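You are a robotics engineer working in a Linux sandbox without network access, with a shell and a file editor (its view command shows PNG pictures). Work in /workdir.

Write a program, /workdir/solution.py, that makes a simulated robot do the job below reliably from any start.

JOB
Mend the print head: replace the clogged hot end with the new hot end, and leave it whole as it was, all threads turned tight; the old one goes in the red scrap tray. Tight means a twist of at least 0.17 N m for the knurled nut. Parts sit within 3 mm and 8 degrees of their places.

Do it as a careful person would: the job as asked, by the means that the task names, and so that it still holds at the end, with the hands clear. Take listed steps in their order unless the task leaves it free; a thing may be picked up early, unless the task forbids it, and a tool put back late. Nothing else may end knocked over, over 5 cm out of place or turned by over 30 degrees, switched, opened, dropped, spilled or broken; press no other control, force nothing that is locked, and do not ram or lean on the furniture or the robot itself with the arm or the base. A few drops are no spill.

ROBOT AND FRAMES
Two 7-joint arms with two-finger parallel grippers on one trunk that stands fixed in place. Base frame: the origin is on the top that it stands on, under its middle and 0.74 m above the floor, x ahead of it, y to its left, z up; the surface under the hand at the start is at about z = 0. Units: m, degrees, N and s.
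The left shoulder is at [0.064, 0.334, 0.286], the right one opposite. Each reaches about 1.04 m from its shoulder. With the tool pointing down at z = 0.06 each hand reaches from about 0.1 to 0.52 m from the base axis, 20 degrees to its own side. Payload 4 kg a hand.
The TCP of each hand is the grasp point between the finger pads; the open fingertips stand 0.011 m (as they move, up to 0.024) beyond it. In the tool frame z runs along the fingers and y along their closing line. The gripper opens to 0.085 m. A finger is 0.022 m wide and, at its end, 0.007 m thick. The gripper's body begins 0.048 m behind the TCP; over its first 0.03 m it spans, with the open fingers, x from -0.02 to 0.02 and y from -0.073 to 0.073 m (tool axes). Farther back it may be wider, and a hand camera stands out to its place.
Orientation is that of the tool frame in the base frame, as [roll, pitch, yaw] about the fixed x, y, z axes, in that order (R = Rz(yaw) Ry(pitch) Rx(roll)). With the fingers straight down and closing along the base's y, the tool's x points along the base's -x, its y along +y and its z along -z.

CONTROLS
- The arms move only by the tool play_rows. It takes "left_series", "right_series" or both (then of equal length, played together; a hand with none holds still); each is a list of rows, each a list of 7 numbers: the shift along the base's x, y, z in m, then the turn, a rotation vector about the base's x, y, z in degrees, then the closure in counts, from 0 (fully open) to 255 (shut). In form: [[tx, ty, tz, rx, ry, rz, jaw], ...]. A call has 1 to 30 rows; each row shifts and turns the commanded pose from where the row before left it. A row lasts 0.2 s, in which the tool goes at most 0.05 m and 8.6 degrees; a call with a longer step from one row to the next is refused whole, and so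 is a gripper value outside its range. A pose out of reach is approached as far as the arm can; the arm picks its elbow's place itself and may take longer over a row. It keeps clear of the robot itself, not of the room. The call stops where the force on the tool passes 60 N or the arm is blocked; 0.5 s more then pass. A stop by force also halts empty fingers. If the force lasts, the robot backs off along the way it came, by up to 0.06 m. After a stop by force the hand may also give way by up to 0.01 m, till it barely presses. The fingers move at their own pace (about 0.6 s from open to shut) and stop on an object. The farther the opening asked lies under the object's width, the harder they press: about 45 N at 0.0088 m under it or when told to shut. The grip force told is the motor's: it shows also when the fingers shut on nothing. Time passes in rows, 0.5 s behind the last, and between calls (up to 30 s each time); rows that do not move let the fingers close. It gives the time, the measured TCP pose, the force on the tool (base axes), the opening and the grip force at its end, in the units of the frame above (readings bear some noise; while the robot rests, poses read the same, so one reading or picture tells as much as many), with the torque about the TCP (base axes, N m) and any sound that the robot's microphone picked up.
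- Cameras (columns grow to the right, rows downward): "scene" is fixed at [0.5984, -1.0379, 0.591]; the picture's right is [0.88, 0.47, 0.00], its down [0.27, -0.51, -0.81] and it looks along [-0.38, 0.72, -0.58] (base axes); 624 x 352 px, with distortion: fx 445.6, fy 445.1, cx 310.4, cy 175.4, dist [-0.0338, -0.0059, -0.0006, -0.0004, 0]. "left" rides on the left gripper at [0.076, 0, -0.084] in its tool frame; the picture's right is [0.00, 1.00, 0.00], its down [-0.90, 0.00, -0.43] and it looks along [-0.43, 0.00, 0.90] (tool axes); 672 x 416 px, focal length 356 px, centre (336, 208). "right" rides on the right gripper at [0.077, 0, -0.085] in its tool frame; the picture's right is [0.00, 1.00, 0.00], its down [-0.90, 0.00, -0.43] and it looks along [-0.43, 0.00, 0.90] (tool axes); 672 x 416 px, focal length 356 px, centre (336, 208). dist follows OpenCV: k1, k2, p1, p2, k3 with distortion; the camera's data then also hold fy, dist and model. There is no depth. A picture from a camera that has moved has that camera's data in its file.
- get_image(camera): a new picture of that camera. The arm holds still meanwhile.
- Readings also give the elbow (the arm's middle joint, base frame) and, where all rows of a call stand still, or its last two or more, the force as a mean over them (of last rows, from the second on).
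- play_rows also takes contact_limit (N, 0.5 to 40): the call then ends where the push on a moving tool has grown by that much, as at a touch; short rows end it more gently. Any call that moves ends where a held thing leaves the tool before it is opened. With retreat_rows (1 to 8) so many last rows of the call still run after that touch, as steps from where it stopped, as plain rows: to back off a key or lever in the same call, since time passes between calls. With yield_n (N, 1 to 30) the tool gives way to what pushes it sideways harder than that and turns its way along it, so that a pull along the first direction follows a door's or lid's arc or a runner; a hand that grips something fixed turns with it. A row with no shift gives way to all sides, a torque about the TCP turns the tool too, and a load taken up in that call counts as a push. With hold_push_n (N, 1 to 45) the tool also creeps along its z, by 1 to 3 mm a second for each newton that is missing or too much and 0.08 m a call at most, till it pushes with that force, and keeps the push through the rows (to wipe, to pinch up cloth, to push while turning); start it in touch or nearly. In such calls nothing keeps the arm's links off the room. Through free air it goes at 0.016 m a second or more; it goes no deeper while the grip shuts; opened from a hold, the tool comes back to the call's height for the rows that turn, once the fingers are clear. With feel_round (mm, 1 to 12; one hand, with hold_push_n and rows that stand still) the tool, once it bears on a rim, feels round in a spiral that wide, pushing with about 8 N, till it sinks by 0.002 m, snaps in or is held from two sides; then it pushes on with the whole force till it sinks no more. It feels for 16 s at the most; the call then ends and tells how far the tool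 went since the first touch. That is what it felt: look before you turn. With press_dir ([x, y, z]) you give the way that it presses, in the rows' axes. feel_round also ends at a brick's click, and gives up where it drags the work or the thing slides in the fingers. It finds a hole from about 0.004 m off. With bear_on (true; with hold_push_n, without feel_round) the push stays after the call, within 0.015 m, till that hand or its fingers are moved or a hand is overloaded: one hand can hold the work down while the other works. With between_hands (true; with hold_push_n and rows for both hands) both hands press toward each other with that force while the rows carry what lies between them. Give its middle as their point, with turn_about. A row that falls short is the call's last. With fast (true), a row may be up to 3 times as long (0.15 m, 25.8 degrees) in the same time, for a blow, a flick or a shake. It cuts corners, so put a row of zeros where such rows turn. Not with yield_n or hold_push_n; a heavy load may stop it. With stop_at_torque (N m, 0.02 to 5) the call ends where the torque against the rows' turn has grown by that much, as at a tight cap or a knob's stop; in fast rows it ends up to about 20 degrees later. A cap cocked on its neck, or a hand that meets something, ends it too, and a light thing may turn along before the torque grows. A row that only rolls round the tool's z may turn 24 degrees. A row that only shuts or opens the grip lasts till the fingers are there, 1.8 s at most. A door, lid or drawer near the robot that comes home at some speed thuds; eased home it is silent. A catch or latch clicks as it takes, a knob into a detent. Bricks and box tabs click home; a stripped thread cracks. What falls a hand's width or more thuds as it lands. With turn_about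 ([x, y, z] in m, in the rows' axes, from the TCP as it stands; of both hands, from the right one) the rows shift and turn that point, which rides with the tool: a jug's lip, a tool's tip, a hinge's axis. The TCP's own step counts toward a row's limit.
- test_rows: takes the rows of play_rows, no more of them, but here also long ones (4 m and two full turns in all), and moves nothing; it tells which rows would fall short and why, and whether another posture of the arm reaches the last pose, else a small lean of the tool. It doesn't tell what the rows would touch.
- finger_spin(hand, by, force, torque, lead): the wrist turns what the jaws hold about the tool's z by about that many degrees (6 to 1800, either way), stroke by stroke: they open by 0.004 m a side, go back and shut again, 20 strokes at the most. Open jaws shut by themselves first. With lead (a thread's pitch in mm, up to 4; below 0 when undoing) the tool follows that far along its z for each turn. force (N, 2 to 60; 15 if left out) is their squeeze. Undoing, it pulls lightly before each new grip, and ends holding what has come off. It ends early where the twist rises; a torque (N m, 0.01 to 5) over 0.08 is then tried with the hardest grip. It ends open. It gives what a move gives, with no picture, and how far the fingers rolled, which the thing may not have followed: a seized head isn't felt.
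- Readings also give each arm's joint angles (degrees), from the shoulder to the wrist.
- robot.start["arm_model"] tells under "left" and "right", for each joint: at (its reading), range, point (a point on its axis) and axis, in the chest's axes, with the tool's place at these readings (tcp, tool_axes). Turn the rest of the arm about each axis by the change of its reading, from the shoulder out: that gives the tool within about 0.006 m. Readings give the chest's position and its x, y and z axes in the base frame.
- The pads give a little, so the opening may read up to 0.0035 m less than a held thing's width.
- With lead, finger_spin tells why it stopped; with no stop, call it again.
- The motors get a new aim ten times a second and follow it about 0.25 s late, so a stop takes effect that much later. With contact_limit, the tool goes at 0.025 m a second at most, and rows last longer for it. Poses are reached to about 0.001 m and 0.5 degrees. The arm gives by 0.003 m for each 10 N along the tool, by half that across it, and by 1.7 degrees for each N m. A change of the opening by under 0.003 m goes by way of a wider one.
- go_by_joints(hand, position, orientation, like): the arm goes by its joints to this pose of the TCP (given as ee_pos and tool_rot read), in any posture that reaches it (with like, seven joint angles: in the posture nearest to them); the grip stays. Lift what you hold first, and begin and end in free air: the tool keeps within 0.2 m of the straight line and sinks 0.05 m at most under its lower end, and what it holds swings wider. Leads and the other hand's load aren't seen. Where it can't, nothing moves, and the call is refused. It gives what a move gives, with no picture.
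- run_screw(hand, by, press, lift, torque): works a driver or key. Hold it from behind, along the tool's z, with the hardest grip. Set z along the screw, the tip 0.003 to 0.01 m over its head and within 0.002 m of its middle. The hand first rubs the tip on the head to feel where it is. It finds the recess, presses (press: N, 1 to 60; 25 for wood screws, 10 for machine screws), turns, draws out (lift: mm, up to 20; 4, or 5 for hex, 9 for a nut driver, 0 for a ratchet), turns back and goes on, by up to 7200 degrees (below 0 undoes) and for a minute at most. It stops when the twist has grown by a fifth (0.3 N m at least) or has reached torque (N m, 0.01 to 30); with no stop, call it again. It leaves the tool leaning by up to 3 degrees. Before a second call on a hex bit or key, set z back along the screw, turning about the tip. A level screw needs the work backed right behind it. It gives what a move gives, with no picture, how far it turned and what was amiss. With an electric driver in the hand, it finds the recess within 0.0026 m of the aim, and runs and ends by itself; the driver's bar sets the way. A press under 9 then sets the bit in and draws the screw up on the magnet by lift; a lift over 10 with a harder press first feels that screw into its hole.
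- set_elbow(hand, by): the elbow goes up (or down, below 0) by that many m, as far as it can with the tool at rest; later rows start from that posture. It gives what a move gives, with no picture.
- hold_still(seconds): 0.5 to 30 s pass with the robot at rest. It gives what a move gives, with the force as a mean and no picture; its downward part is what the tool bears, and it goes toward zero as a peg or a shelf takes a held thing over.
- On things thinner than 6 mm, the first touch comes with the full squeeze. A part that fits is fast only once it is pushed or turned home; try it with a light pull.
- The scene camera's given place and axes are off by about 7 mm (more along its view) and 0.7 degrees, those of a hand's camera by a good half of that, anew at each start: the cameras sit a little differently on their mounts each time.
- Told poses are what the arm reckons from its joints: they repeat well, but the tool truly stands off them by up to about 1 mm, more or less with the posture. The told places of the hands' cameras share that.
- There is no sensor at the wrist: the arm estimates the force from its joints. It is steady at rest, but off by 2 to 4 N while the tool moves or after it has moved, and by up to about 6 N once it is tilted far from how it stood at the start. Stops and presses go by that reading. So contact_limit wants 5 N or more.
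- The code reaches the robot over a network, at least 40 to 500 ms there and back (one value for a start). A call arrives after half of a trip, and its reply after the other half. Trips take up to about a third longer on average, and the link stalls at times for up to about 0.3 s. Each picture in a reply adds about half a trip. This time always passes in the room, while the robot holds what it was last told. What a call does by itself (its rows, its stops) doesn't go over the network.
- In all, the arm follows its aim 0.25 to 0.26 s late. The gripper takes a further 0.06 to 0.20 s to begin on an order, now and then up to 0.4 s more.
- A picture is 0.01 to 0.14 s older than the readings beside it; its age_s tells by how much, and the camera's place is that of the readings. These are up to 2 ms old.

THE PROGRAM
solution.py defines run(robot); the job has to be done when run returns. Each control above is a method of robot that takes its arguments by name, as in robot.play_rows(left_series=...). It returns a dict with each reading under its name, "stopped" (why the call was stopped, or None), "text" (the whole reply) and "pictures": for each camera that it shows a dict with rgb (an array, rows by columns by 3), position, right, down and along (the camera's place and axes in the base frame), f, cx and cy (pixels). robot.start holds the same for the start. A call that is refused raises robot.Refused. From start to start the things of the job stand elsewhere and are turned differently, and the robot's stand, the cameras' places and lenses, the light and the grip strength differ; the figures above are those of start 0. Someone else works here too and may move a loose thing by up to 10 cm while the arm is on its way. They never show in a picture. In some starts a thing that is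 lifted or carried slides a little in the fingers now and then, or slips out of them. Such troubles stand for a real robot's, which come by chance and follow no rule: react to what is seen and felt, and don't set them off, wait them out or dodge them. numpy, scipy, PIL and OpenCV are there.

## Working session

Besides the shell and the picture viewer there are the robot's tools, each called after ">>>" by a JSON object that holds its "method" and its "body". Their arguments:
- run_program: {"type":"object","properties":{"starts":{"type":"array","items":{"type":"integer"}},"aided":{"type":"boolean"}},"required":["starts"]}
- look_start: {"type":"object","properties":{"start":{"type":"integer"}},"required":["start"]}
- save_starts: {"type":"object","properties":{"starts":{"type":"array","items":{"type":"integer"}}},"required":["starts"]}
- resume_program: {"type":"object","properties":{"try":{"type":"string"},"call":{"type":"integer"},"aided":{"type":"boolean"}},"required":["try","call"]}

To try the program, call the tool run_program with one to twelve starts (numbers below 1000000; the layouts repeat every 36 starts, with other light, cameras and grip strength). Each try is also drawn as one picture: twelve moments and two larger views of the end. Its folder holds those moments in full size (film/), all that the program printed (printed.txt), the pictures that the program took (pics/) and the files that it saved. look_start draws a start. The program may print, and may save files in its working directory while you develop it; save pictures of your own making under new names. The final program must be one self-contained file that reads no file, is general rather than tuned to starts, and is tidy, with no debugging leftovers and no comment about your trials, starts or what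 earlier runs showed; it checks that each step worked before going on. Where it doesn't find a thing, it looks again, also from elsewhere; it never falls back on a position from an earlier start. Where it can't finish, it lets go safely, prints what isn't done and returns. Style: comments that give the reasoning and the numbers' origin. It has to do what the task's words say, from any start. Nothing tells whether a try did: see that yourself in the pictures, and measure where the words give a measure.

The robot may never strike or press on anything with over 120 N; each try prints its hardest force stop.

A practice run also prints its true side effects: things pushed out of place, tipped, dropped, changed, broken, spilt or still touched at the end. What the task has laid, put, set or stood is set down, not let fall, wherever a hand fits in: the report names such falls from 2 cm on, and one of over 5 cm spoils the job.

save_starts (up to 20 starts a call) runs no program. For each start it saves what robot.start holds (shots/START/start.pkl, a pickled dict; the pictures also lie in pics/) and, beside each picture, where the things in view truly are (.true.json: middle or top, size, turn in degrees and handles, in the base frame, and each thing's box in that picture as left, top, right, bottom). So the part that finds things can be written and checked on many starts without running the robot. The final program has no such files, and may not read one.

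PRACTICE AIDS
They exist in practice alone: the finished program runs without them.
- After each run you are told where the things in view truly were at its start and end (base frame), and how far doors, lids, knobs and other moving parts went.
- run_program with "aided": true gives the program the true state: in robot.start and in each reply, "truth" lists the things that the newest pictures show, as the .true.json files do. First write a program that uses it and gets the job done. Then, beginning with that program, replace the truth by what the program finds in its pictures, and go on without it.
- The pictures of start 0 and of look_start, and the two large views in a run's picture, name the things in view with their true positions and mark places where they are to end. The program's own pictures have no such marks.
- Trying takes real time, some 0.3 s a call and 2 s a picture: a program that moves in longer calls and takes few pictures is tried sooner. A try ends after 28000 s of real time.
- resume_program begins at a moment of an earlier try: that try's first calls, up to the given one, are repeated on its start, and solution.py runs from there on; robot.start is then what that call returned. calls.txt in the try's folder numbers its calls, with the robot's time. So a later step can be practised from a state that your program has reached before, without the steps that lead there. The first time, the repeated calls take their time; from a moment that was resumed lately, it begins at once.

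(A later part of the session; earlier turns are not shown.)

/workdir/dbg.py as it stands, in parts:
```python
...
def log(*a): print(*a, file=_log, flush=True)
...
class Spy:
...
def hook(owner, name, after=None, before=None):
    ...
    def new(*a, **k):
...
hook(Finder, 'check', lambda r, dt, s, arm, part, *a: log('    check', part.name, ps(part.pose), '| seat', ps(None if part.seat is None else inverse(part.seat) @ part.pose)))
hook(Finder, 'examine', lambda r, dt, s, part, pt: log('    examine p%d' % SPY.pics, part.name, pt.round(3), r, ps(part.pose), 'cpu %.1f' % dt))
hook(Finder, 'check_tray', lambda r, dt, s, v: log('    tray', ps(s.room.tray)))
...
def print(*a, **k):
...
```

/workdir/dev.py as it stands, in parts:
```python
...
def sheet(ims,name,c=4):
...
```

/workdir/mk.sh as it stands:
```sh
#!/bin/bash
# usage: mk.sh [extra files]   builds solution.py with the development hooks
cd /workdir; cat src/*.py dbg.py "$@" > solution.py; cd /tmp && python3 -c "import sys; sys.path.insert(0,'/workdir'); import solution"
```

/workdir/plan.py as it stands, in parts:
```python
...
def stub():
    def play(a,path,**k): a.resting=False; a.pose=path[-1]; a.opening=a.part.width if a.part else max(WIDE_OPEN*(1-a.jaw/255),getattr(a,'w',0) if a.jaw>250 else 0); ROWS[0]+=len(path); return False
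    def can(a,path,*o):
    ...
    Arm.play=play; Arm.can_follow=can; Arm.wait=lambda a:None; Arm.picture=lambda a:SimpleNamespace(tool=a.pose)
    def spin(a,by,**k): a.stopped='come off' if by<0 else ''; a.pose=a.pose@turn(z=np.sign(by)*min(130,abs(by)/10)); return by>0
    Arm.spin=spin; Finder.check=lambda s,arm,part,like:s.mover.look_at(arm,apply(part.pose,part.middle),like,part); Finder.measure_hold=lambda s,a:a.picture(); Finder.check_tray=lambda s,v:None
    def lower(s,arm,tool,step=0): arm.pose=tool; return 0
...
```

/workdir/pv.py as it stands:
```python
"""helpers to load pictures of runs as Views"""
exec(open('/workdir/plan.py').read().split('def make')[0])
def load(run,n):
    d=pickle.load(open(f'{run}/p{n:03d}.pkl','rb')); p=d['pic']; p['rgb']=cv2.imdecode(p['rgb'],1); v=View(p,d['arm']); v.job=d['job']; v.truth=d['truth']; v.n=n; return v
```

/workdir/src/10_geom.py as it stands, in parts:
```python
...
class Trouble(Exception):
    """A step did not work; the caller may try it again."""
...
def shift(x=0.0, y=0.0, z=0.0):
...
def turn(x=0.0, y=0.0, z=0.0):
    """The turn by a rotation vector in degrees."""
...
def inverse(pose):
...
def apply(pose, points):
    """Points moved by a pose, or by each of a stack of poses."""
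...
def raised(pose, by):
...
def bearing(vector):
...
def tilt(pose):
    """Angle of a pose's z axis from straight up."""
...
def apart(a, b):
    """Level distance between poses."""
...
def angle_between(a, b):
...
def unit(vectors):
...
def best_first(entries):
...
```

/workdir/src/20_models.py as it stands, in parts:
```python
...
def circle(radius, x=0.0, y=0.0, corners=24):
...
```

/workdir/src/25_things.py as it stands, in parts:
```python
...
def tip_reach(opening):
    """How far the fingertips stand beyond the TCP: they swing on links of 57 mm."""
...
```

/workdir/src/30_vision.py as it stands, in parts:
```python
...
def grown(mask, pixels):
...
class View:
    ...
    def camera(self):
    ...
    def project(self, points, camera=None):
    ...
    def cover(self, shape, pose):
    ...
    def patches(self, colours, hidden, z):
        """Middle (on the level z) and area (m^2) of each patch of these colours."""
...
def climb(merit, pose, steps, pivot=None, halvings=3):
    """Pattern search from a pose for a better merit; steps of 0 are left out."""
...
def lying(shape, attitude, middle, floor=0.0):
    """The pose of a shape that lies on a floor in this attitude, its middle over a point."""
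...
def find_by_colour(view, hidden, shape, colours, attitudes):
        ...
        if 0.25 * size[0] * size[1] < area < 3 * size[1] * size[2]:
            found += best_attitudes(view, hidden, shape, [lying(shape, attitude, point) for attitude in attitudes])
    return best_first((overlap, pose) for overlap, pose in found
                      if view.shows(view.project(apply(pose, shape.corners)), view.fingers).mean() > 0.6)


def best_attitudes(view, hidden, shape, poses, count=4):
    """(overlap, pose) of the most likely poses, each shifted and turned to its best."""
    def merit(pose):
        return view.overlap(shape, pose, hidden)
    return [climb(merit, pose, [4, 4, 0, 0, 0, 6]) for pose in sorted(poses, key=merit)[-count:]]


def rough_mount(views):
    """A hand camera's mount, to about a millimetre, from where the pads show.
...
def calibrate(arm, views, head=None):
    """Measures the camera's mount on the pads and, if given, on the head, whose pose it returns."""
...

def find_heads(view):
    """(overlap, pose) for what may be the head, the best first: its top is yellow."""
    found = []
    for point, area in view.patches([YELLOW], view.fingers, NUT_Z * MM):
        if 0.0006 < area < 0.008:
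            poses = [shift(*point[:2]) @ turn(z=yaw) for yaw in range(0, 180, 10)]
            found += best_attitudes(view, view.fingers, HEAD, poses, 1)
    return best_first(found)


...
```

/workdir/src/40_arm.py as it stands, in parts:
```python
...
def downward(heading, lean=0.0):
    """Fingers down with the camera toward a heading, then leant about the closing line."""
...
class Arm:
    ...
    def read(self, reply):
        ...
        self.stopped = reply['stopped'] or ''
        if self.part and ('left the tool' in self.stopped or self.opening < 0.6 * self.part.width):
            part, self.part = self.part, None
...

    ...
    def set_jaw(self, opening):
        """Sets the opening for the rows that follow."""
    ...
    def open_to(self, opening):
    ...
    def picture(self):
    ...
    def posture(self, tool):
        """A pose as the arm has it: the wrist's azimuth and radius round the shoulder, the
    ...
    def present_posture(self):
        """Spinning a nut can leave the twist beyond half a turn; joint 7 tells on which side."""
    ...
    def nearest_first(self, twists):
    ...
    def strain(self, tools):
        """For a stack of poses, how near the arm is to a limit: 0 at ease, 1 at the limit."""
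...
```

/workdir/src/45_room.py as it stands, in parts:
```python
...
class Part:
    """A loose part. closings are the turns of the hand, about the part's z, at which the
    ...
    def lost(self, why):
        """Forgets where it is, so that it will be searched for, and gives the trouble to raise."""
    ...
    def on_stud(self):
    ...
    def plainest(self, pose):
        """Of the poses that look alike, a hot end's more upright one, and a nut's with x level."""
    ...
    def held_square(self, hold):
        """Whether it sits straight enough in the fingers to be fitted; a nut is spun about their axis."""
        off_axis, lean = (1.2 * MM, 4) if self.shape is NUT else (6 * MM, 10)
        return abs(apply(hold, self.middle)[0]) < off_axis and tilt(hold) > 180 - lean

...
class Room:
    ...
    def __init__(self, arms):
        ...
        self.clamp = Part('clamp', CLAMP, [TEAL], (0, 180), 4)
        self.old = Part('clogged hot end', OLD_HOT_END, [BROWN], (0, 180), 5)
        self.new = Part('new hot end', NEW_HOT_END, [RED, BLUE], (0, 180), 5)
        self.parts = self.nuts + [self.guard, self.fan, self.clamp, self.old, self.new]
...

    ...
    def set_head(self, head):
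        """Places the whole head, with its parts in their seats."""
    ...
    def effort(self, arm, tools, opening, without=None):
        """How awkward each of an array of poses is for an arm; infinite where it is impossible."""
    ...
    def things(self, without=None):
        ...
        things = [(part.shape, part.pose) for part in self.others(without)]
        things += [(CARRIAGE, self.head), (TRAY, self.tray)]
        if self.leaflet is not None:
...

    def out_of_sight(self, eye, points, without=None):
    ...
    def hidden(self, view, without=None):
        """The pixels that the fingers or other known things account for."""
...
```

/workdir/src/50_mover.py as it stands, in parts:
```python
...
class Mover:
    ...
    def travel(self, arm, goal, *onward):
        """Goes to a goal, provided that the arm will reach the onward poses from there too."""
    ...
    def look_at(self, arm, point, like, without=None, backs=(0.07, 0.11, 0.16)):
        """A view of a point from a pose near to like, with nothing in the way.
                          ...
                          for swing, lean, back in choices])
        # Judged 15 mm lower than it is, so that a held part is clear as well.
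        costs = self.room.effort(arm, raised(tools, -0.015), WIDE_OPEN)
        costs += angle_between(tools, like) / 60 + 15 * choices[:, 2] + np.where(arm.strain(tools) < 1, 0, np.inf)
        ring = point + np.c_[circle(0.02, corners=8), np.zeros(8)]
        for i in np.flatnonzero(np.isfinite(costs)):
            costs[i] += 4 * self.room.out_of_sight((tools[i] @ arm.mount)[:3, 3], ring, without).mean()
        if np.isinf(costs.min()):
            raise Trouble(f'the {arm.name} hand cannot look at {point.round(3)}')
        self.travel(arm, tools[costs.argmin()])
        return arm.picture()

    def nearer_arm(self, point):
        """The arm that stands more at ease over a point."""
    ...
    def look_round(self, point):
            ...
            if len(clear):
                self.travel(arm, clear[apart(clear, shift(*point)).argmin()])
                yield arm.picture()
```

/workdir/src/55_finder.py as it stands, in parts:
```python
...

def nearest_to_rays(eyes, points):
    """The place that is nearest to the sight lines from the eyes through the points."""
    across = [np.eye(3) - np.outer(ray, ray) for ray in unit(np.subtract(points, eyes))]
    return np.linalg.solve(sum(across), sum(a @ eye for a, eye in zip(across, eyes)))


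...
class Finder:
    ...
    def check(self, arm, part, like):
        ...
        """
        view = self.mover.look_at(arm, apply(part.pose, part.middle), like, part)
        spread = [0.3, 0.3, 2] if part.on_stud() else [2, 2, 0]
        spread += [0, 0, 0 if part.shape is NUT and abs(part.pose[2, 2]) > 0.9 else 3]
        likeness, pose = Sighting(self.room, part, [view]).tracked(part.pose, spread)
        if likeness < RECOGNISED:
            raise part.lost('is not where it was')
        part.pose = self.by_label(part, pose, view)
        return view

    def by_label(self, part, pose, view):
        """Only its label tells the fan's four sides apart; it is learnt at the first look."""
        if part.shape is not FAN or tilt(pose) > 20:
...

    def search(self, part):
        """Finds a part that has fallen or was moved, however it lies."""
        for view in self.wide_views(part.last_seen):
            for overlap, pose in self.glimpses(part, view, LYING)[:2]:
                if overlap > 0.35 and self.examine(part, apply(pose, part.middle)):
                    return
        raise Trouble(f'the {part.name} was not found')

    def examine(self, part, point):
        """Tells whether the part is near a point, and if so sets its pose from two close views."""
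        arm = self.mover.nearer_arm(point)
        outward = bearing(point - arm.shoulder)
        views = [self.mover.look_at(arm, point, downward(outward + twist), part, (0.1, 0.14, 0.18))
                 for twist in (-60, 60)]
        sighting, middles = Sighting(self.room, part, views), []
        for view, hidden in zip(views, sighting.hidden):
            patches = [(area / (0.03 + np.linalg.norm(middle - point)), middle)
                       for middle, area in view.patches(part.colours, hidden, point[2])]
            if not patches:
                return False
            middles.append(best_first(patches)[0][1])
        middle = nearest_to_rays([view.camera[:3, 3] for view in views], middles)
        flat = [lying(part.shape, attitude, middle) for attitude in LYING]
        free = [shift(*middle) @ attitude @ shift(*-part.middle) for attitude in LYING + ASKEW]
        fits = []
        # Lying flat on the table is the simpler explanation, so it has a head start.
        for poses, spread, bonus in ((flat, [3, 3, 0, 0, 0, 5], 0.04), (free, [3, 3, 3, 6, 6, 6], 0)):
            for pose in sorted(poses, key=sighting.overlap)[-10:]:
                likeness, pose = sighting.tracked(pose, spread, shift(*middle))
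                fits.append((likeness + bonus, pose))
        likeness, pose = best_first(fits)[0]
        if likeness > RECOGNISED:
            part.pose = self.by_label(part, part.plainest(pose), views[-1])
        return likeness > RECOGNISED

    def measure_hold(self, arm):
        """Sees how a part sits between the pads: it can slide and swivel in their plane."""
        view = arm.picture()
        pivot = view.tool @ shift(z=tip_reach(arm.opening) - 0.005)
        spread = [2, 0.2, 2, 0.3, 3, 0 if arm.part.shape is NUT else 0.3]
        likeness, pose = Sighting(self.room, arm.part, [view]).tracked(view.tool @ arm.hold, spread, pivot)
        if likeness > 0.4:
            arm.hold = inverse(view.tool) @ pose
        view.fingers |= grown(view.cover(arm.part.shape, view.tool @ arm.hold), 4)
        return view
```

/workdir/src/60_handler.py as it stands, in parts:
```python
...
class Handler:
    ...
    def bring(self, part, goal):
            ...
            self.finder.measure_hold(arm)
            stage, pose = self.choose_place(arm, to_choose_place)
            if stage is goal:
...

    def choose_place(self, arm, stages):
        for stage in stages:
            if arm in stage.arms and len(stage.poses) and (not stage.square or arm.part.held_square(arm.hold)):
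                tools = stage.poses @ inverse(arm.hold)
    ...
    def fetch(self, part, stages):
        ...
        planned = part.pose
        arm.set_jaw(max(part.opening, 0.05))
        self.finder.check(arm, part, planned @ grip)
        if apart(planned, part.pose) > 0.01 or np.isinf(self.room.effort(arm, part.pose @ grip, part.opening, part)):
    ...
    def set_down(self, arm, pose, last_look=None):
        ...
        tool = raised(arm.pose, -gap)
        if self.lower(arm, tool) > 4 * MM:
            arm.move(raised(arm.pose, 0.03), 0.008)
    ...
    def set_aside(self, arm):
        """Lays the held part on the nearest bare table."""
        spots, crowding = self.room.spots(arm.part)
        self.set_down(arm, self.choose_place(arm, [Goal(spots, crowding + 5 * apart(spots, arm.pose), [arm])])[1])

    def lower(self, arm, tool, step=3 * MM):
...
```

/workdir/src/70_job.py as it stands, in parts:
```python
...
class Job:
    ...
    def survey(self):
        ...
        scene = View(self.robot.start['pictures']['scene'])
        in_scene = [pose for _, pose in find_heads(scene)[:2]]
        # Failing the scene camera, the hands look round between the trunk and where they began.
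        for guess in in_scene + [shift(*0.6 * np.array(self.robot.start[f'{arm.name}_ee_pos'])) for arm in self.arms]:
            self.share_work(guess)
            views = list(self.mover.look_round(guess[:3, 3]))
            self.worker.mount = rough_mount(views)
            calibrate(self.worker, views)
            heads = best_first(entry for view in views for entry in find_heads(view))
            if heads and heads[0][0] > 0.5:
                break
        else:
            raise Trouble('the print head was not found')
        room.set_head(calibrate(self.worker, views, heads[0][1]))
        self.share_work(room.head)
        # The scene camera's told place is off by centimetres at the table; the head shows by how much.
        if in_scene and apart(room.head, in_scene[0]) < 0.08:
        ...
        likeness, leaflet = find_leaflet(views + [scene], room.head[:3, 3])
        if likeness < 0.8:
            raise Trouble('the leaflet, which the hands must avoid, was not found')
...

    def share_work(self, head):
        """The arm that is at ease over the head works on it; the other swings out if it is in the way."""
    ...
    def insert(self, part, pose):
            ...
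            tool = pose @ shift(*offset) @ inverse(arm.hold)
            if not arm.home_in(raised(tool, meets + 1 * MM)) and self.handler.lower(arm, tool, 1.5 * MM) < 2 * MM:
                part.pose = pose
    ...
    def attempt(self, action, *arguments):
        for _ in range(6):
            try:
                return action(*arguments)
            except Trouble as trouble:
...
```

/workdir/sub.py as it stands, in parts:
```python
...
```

View /workdir/v/m1.png

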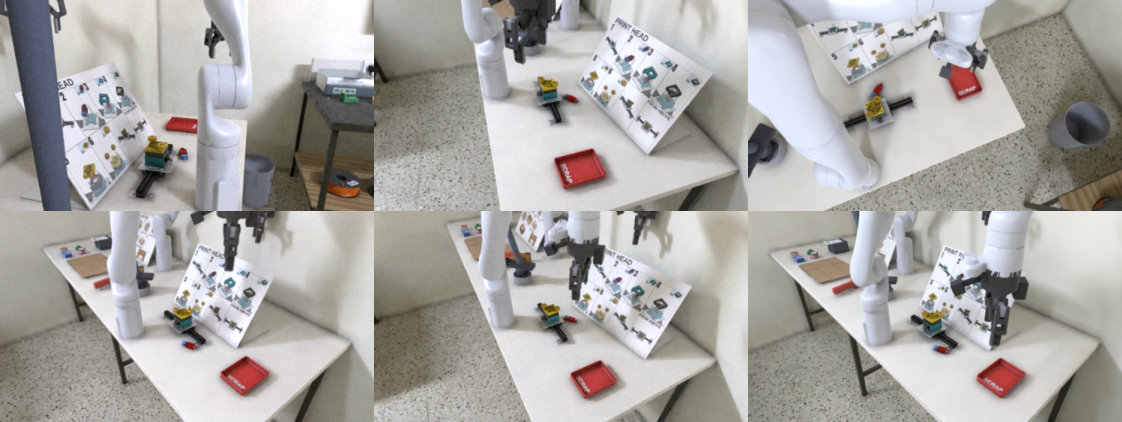

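```bash
cd /workdir && python3 - <<'EOF'
from sub import sub
# --- survey
sub('70','''        in_scene = [pose for _, pose in find_heads(scene)[:2]]
        # Failing the scene camera, the hands look round between the trunk and where they began.
        for guess in in_scene + [shift(*0.6 * np.array(self.robot.start[f'{arm.name}_ee_pos'])) for arm in self.arms]:
            self.share_work(guess)
            views = list(self.mover.look_round(guess[:3, 3]))
            self.worker.mount = rough_mount(views)
            calibrate(self.worker, views)
            heads = best_first(entry for view in views for entry in find_heads(view))
            if heads and heads[0][0] > 0.5:
                break
        else:
            raise Trouble('the print head was not found')
        room.set_head(calibrate(self.worker, views, heads[0][1]))
        self.share_work(room.head)
''','''        in_scene = find_heads([scene])[:2]
        # Failing the scene camera, the hands look round between the trunk and where they began.
        hands = np.array([self.robot.start[f'{arm.name}_ee_pos'] for arm in self.arms])
        views = self.find_head(in_scene + [shift(*0.6 * place) for place in (hands.mean(axis=0), *hands)])
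''')
sub('70','''    def share_work(self, head):''','''    def find_head(self, guesses):
        """Looks round over each guess until it has views from right over the head, and returns them."""
        for _ in range(len(guesses) + 2):
            guess = guesses.pop(0)
            self.share_work(guess)
            views = list(self.mover.look_round(guess[:3, 3]))
            self.worker.mount = rough_mount(views)
            calibrate(self.worker, views)
            heads = find_heads(views)[:1]
            if heads and apart(heads[0], guess) < 0.1 and self.mover.nearer_arm(heads[0][:3, 3]) is self.worker:
                self.room.set_head(calibrate(self.worker, views, heads[0]))
                self.share_work(self.room.head)
                return views
            guesses = heads + guesses + [guess]
        raise Trouble('the print head was not found')

    def share_work(self, head):''')
sub('30','''def find_heads(view):
    """(overlap, pose) for what may be the head, the best first: its top is yellow."""
    found = []
    for point, area in view.patches([YELLOW], view.fingers, NUT_Z * MM):
        if 0.0006 < area < 0.008:
            poses = [shift(*point[:2]) @ turn(z=yaw) for yaw in range(0, 180, 10)]
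            found += best_attitudes(view, view.fingers, HEAD, poses, 1)
    return best_first(found)
''','''def find_heads(views):
    """Poses of what may be the head, the best first: it has a yellow top and is in the robot's reach."""
    found = []
    for view in views:
        for point, area in view.patches([YELLOW], view.fingers, NUT_Z * MM):
            if 0.0006 < area < 0.008 and point[0] > 0.1 and np.hypot(*point[:2]) < 0.7:
                poses = [shift(*point[:2]) @ turn(z=yaw) for yaw in range(0, 180, 10)]
                found += best_attitudes(view, view.fingers, HEAD, poses, 1)
    return [pose for overlap, pose in best_first(found) if overlap > 0.5]
''')
sub('70','likeness < 0.8:','likeness < 1:')
# --- slips, grips
sub('40',"self.opening < 0.6 * self.part.width","self.opening < 4 * MM")
sub('45','''        self.old = Part('clogged hot end', OLD_HOT_END, [BROWN], (0, 180), 5)
        self.new = Part('new hot end', NEW_HOT_END, [RED, BLUE], (0, 180), 5)''','''        # A hot end lies between two guides of 4 mm, which the fingertips must stay above.
        self.old = Part('clogged hot end', OLD_HOT_END, [BROWN], (0, 180), 7)
        self.new = Part('new hot end', NEW_HOT_END, [RED, BLUE], (0, 180), 7)''')
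sub('45','(1.2 * MM, 4) if','(2 * MM, 4) if')
sub('45','''things += [(CARRIAGE, self.head), (TRAY, self.tray)]''','''things += [(CARRIAGE, self.head), (STUD_SHAPE, self.head), (TRAY, self.tray)]''')
# --- looking
sub('50','''        # Judged 15 mm lower than it is, so that a held part is clear as well.
        costs = self.room.effort(arm, raised(tools, -0.015), WIDE_OPEN)
        costs += angle_between(tools, like) / 60 + 15 * choices[:, 2] + np.where(arm.strain(tools) < 1, 0, np.inf)
        ring = point + np.c_[circle(0.02, corners=8), np.zeros(8)]
        for i in np.flatnonzero(np.isfinite(costs)):
            costs[i] += 4 * self.room.out_of_sight((tools[i] @ arm.mount)[:3, 3], ring, without).mean()
        if np.isinf(costs.min()):
            raise Trouble(f'the {arm.name} hand cannot look at {point.round(3)}')
        self.travel(arm, tools[costs.argmin()])
        return arm.picture()
''','''        # Judged 25 mm lower than it is, to stay clear of a part that lies on top of what is known.
        costs = np.max([self.room.effort(arm, raised(tools, -0.025), opening)
                        for opening in np.linspace(0, WIDE_OPEN, 4)], axis=0)
        costs += angle_between(tools, like) / 60 + 15 * choices[:, 2] + np.where(arm.strain(tools) < 1, 0, np.inf)
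        disc = point + np.c_[np.vstack([circle(radius) for radius in (0.01, 0.02, 0.03)]), np.zeros(72)]
        for i in np.flatnonzero(np.isfinite(costs)):
            costs[i] += 10 * self.room.out_of_sight((tools[i] @ arm.mount)[:3, 3], disc, without).mean()
        if np.isinf(costs.min()):
            raise Trouble(f'the {arm.name} hand cannot look at {point.round(3)}')
        return self.look_from(arm, tools[costs.argmin()])

    def look_from(self, arm, tool):
        """Open fingers hide the least; they open only there, where there is room."""
        self.travel(arm, tool)
        if arm.jaw and not arm.part:
            arm.open_to(WIDE_OPEN)
        return arm.picture()
''')
sub('50','''                self.travel(arm, clear[apart(clear, shift(*point)).argmin()])
                yield arm.picture()''','''                yield self.look_from(arm, clear[apart(clear, shift(*point)).argmin()])''')
sub('60','''        arm.set_jaw(max(part.opening, 0.05))
''','')
sub('55','''        view = self.mover.look_at(arm, apply(part.pose, part.middle), like, part)
        spread = [0.3, 0.3, 2] if part.on_stud() else [2, 2, 0]
        spread += [0, 0, 0 if part.shape is NUT and abs(part.pose[2, 2]) > 0.9 else 3]
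        likeness, pose = Sighting(self.room, part, [view]).tracked(part.pose, spread)
        if likeness < RECOGNISED:
            raise part.lost('is not where it was')
        part.pose = self.by_label(part, pose, view)
        return view
''','''        spread = [0.3, 0.3, 2] if part.on_stud() else [2, 2, 0]
        spread += [0, 0, 0 if part.shape is NUT and abs(part.pose[2, 2]) > 0.9 else 3]
        for swing in (0, 90, -90):
            view = self.mover.look_at(arm, apply(part.pose, part.middle), turn(z=swing) @ like, part)
            likeness, pose = Sighting(self.room, part, [view]).tracked(part.pose, spread)
            if likeness > RECOGNISED:
                part.pose = self.by_label(part, pose, view)
                return view
        raise part.lost('is not where it was')
''')
sub('55','''        """Sees how a part sits between the pads: it can slide and swivel in their plane."""
        view = arm.picture()
        pivot = view.tool @ shift(z=tip_reach(arm.opening) - 0.005)
        spread = [2, 0.2, 2, 0.3, 3, 0 if arm.part.shape is NUT else 0.3]
        likeness, pose = Sighting(self.room, arm.part, [view]).tracked(view.tool @ arm.hold, spread, pivot)
        if likeness > 0.4:
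            arm.hold = inverse(view.tool) @ pose
        view.fingers |= grown(view.cover(arm.part.shape, view.tool @ arm.hold), 4)
''','''        """Sees how a part sits between the pads: it can slide and swivel in their plane.

        One picture hardly tells depth in the fingers from a shift across them. So a part that
        shows within 8 pixels (2.7 mm) of where it was gripped is taken to have kept its depth.
        """
        view = arm.picture()
        part, expected = arm.part, view.tool @ arm.hold
        sighting, pivot = Sighting(self.room, part, [view]), view.tool @ shift(z=tip_reach(arm.opening) - 0.005)
        likeness, pose = sighting.tracked(expected, [3, 0.2, 3, 0, 5, 0], pivot)
        before, after = (view.project(apply(each, part.points)) for each in (expected, pose))
        if np.linalg.norm(after - before, axis=1).mean() < 8:
            likeness, pose = sighting.fitted(expected, [1, 0.2, 0, 0, 0, 0], pivot)
        if likeness > 0.4:
            arm.hold = inverse(view.tool) @ pose
        view.fingers |= grown(view.cover(part.shape, view.tool @ arm.hold), 4)
''')
# --- putting down
sub('60','''            stage, pose = self.choose_place(arm, to_choose_place)''','''            stage, pose = self.choose_place(arm, to_choose_place)''')
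sub('60','''    def choose_place(self, arm, stages):
        for stage in stages:
''','''    def places_near(self, arm):
        """Bare table for the held part: upright, or failing that as it hangs from the fingers."""
        for attitude in (UPRIGHT, downward(0) @ arm.hold):
            spots, crowding = self.room.spots(arm.part, attitude)
            yield Goal(spots, crowding + 5 * apart(spots, arm.pose), [arm])

    def choose_place(self, arm, stages=()):
        """(stage, pose) for the first of the stages that the held part can be taken to, or else for the table."""
        for stage in itertools.chain(stages, self.places_near(arm)):
''')
sub('60','''        """Lays the held part on the nearest bare table."""
        spots, crowding = self.room.spots(arm.part)
        self.set_down(arm, self.choose_place(arm, [Goal(spots, crowding + 5 * apart(spots, arm.pose), [arm])])[1])
''','''        self.set_down(arm, self.choose_place(arm)[1])
''')
sub('60','''        if self.lower(arm, tool) > 4 * MM:''','''        if self.lower(arm, tool) > 7 * MM:    # the thinnest part is 9 mm''')
sub('70','''self.handler.lower(arm, tool, 1.5 * MM) < 2 * MM:''','''self.handler.lower(arm, tool, 1.5 * MM) < 3 * MM:''')
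sub('70','''        for _ in range(6):
            try:
                return action(*arguments)''','''        for _ in range(9):
            try:
                return action(*arguments)''')
EOF
cat > ex1.py <<'EOF'
exec(open('pv.py').read())
np.set_printoptions(suppress=True,precision=1,linewidth=220)
def ps(T): return 'None' if T is None else '%s y%.1f t%.1f' % ((T[:3, 3] * 1000).round(1).tolist(), bearing(T[:, 0]), tilt(T))
ims=[]
for r,n,k in (('016_start38',74,2),('016_start39',25,5),('016_start44',28,5)):
    vs=[load('runs/'+r,m) for m in (n-1,n)]; room=vs[1].job.room; part=room.parts[k]; S=Sighting(room,part,vs)
    T=part.seat if k<5 else room.new.seat
    print(r,S.fitted(T,[1,1,1,1,1,1])[0], ps(part.last_seen))
    ims+=[cv2.resize(bgr(v),None,fx=.55,fy=.55,interpolation=cv2.INTER_AREA) for v in vs]
sheet(ims,'m1',2)
EOF
python3 ex1.py
```

```text
016_start38 0.6705639570441255 [262.0, -278.5, 104.6] y-44.8 t0.1
016_start39 0.7355895944115823 [261.9, -278.5, 35.7] y-45.0 t0.0
016_start44 0.5646794249764705 [262.2, -278.6, 68.4] y-44.6 t0.1
```

View /workdir/v/m1.png

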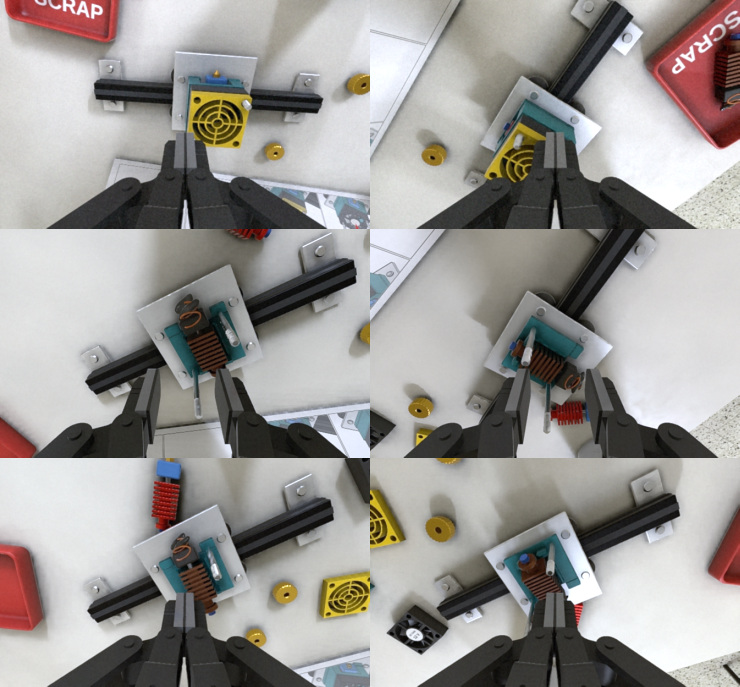

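```bash
cd /workdir && python3 - <<'EOF'
from sub import sub
s=open('src/55_finder.py').read()
a=s.index('    def search(self, part):'); b=s.index('    def measure_hold(self, arm):')
s=s[:a]+'''    def search(self, part):
        """Finds a part that has fallen or was moved, however it lies."""
        for view in self.wide_views(part.last_seen):
            for overlap, pose in self.glimpses(part, view, LYING)[:2]:
                if overlap > 0.3 and self.examine(part, apply(pose, part.middle)):
                    return
        raise Trouble(f'the {part.name} was not found')

    def close_in(self, part, point):
        """Views from three sides of the part's colours near a point, and where in space these are."""
        arm = self.mover.nearer_arm(point)
        views = [self.mover.look_at(arm, point, downward(bearing(point - arm.shoulder) + twist), part, (0.1, 0.14, 0.18))
                 for twist in arm.nearest_first((-100, 0, 100))]
        rays = []
        for view in views:
            patches = best_first((area / (0.03 + np.linalg.norm(middle - point)), middle) for middle, area
                                 in view.patches(part.colours, self.room.hidden(view, part), point[2])
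                                 if np.linalg.norm(middle - point) < 0.1)
            rays += [(view.camera[:3, 3], middle) for _, middle in patches[:1]]
        return views, nearest_to_rays(rays, point)

    def examine(self, part, point):
        """Tells whether the part is near a point, and if so sets its pose."""
        views, middle = self.close_in(part, point)
        if 0.025 < np.linalg.norm(middle - point) < 0.12 and middle[2] > 0:
            views, middle = self.close_in(part, middle)
        sighting = Sighting(self.room, part, views)
        flat = [lying(part.shape, attitude, middle) for attitude in LYING]
        level, askew = ([shift(*middle) @ attitude @ shift(*-part.middle) for attitude in attitudes]
                        for attitudes in (LYING, ASKEW))
        seat = self.room.new.seat if part is self.room.old else part.seat
        fits = []
        # Flat on the table and back in its seat are the simpler explanations, so they have a head start.
        for poses, spread, bonus in ((flat, [3, 3, 0, 0, 0, 5], 0.04), ([seat], [1, 1, 2, 0, 0, 1], 0.04),
                                     (level, [3, 3, 3, 6, 6, 6], 0), (askew, [3, 3, 3, 6, 6, 6], 0),
                                     ([seat], [3, 3, 3, 6, 6, 6], 0)):
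            for pose in sorted(poses, key=sighting.overlap)[-10:]:
                likeness, pose = sighting.tracked(pose, spread, shift(*apply(pose, part.middle)))
                fits.append((likeness + bonus, pose))
        likeness, pose = best_first(fits)[0]
        if likeness > RECOGNISED:
            part.pose = self.by_label(part, part.plainest(pose), views[-1])
        return likeness > RECOGNISED

'''+s[b:]
open('src/55_finder.py','w').write(s)
sub('55','''def nearest_to_rays(eyes, points):
    """The place that is nearest to the sight lines from the eyes through the points."""
    across = [np.eye(3) - np.outer(ray, ray) for ray in unit(np.subtract(points, eyes))]
    return np.linalg.solve(sum(across), sum(a @ eye for a, eye in zip(across, eyes)))
''','''def nearest_to_rays(rays, guess):
    """The place nearest to sight lines, given as (eye, point); a guess settles what they leave open."""
    weights, pull = 0.001 * np.eye(3), 0.001 * guess
    for eye, point in rays:
        across = np.eye(3) - np.outer(unit(point - eye), unit(point - eye))
        weights, pull = weights + across, pull + across @ eye
    return np.linalg.solve(weights, pull)
''')
sub('30','''            found += best_attitudes(view, hidden, shape, [lying(shape, attitude, point) for attitude in attitudes])
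''','''            found.append(best_attitude(view, hidden, shape, [lying(shape, attitude, point) for attitude in attitudes]))
''')
sub('30','''def best_attitudes(view, hidden, shape, poses, count=4):
    """(overlap, pose) of the most likely poses, each shifted and turned to its best."""
    def merit(pose):
        return view.overlap(shape, pose, hidden)
    return [climb(merit, pose, [4, 4, 0, 0, 0, 6]) for pose in sorted(poses, key=merit)[-count:]]
''','''def best_attitude(view, hidden, shape, poses):
    """(overlap, pose): the likeliest of the poses are shifted and turned to their best."""
    def merit(pose):
        return view.overlap(shape, pose, hidden)
    return best_first(climb(merit, pose, [4, 4, 0, 0, 0, 6]) for pose in sorted(poses, key=merit)[-4:])[0]
''')
sub('30','''found += best_attitudes(view, view.fingers, HEAD, poses, 1)''','''found.append(best_attitude(view, view.fingers, HEAD, poses))''')
s=open('dbg.py').read()
s=s.replace("""hook(Finder, 'examine', lambda r, dt, s, part, pt: log('    examine p%d' % SPY.pics, part.name, pt.round(3), r, ps(part.pose), 'cpu %.1f' % dt))""",
"""_NAME={'first nut':'knurled nut','second nut':'knurled nut','fan guard':'fan guard','fan':'head fan','clamp':'hot end clamp','clogged hot end':'clogged hot end','new hot end':'hot end'}
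_CEN={'clogged hot end':[0,-.0078,.008],'new hot end':[0,-.0044,.008]}
def _true(part, near):
    T = SPY.truth or []; T = T['things'] if isinstance(T, dict) else T
    t = [t for t in T if t['name'] == _NAME[part.name]]
    if not t: return 'unseen'
    t = min(t, key=lambda t: np.linalg.norm(t['centre'] - near)); return 'TRUE %s y%s t%s' % ([round(c * 1000) for c in t['centre']], t.get('yaw'), t.get('tilt', 0))
def _exam(r, dt, s, part, pt):
    c = apply(part.pose, np.array(_CEN.get(part.name, part.middle))) if r else pt
    log('    examine p%d' % SPY.pics, part.name, r, '%.2f' % _BF[0], (c * 1000).round().astype(int).tolist(), 'y%.0f t%.0f' % (bearing(part.pose[:, 0]), tilt(part.pose)) if r else '', _true(part, c), 'cpu %.1f' % dt)
hook(Finder, 'examine', _exam)
_BF = [0]
def _bf(r, dt, e):
    if r: _BF[0] = r[0][0]
hook(globals(), 'best_first', _bf)""")
open('dbg.py','w').write(s)
EOF
cat > xdrop.py <<'EOF'
# development only: opens the fingers now and then, to practise finding dropped parts
_rng = np.random.default_rng(int(time.time() * 1000) % 100000 + os.getpid()); _play0 = Arm.play; _DROPS = {}
def _play(arm, path, **k):
    if arm.part and len(path) > 3 and _DROPS.get(JOB.done, 0) < 1 and _rng.random() < 0.012 * len(path):
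        _DROPS[JOB.done] = 1; n = _rng.integers(2, len(path))
        if _play0(arm, path[:n], **k): return True
        log('DROP', arm.part.name, ps(arm.pose @ arm.hold)); jaw = arm.jaw
        arm.set_jaw(arm.opening + 0.006); _play0(arm, path[n - 1:n + 2]); arm.jaw = jaw
        return _play0(arm, [arm.pose] * 3) or _play0(arm, [arm.pose] + list(path[n + 2:]), **k)
    return _play0(arm, path, **k)
_play.__name__ = 'play'; Arm.play = _play
EOF
bash pa.sh 2>&1 | tail -40 | cut -c1-60 | awk '{printf "%s | ", $0}' | cut -c1-1500; cat pa.sh; ./mk.sh
```

```text
0 [path strain 1.45] [path strain 1.38] [path strain 1.41] [ | 1 [path strain 1.44] [path strain 1.40] [path strain 1.41] [ | 2 [path strain 1.45] [path strain 1.44] [path strain 1.39] [ | 3 [path strain 1.44] [path strain 1.45] [path strain 1.39] [ | 4 [path strain 1.44] [path strain 1.42] [path strain 1.44] [ | 5 [path strain 1.45] [path strain 1.38] [path strain 1.45] [ | 6 [path strain 1.43] [path strain 1.42] [path strain 1.41] [ | 7 [path strain 1.45] [path strain 1.40] [path strain 1.39] [ | 8 [path strain 1.45] [path strain 1.38] [path strain 1.45] [ | 9 [path strain 1.45] [path strain 1.38] [path strain 1.45] [ | 10 [path strain 1.45] [path strain 1.40] [path strain 1.45]  | 11 [path strain 1.45] [path strain 1.39] [path strain 1.40]  | 12 [path strain 1.43] [path strain 1.40] [path strain 1.44]  | 13 [path strain 1.45] [path strain 1.38] [path strain 1.45]  | 14 [path strain 1.39] [path strain 1.40] [path strain 1.41]  | 15 [path strain 1.45] [path strain 1.39] [path strain 1.40]  | 16 [path strain 1.43] [path strain 1.44] [path strain 1.43]  | 17 [path strain 1.44] [path strain 1.45] [path strain 1.39]  | 18 [path strain 1.45] [path strain 1.38] [path strain 1.43]  | 19 [path strain 1.45] [path strain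 1.38] [path strain 1.45]  | 20 [path strain 1.45] [path strain 1.38] [path strain 1.45]  | 21 [path strain 1.39] [path strain 1.43] [path strain 1.40]  | 22 [path strain 1.45] [path strain 1.43] [path strain 1.45]  | 23 [path strain 1.44] [path strain 1.45] [path stra
export OMP_NUM_THREADS=1 OPENBLAS_NUM_THREADS=1; cd /workdir; python3 plan.py all 0 > /tmp/pa0 2>&1 & python3 plan.py all 1 > /tmp/pa1 2>&1; wait; cat /tmp/pa0 /tmp/pa1 | sort -n -s | cut -c1-420
```

```bash
cd /workdir && python3 - <<'EOF'
from sub import sub
sub('plan.py',"a.resting=False; a.pose=path[-1];","a.resting=False; a.pose=path[-1]; a.wound=np.unwrap([a.wound]+[a.posture(p)[5] for p in path],period=360)[-1];")
sub('plan.py',"abs(by)/10)); return by>0","abs(by)/10)); a.wound=a.present_posture()[5]; return by>0")
EOF
bash pa.sh > /tmp/pa.txt 2>&1; grep -c "path strain" /tmp/pa.txt; sed -n '1p;4p;17p' /tmp/pa.txt; grep -i "trouble\|again\|error" /tmp/pa0 /tmp/pa1 | head; tail -8 plan.py
```

```text
24
0 clo:L0(1.7) >38,-25 clo:R0(0.6) >49,-50 new:R30(0.9) >37,-24 new:L0(0.3) > [path strain 1.45] 12s 
3 clo:L0(1.7) >26,-14 clo:R10(0.6) >50,-50 new:R40(3.6) >25,-14 new:L0(0.3) > [path strain 1.45] 10s 
16 clo:L0(1.7) >40,-29 new:L10(0.7) >17,0 new:L0(0.4) > [path strain 1.40] [path strain 1.45] 10s 
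    px=lambda p:(int((p[0]+.15)*S),int((.2-p[1])*S))
    im[np.min(list(distances(room.posts(),P)),0)<=0]=(150,150,150); im[np.min(list(distances(room.blocks(),P)),0)<=0]=(200,160,120)
    for p in room.bare.places(): cv2.circle(im,px(p),1,(0,160,0),-1)
    for p in room.kept_free:
        if p[2]-p[3]<.03: cv2.circle(im,px(p),1,(0,120,255),-1)
    for part in room.others(None): cv2.polylines(im,[cv2.convexHull(np.array([px(p) for p in apply(part.pose,part.shape.corners)]))],True,(0,0,255))
    cv2.circle(im,px(job.arms[0].shoulder),int(.715*S),(0,0,0)); cv2.circle(im,px(job.arms[1].shoulder),int(.3*S),(0,0,0)); cv2.putText(im,str(tag),(5,20),0,.6,(0,0,0))
    return im
```

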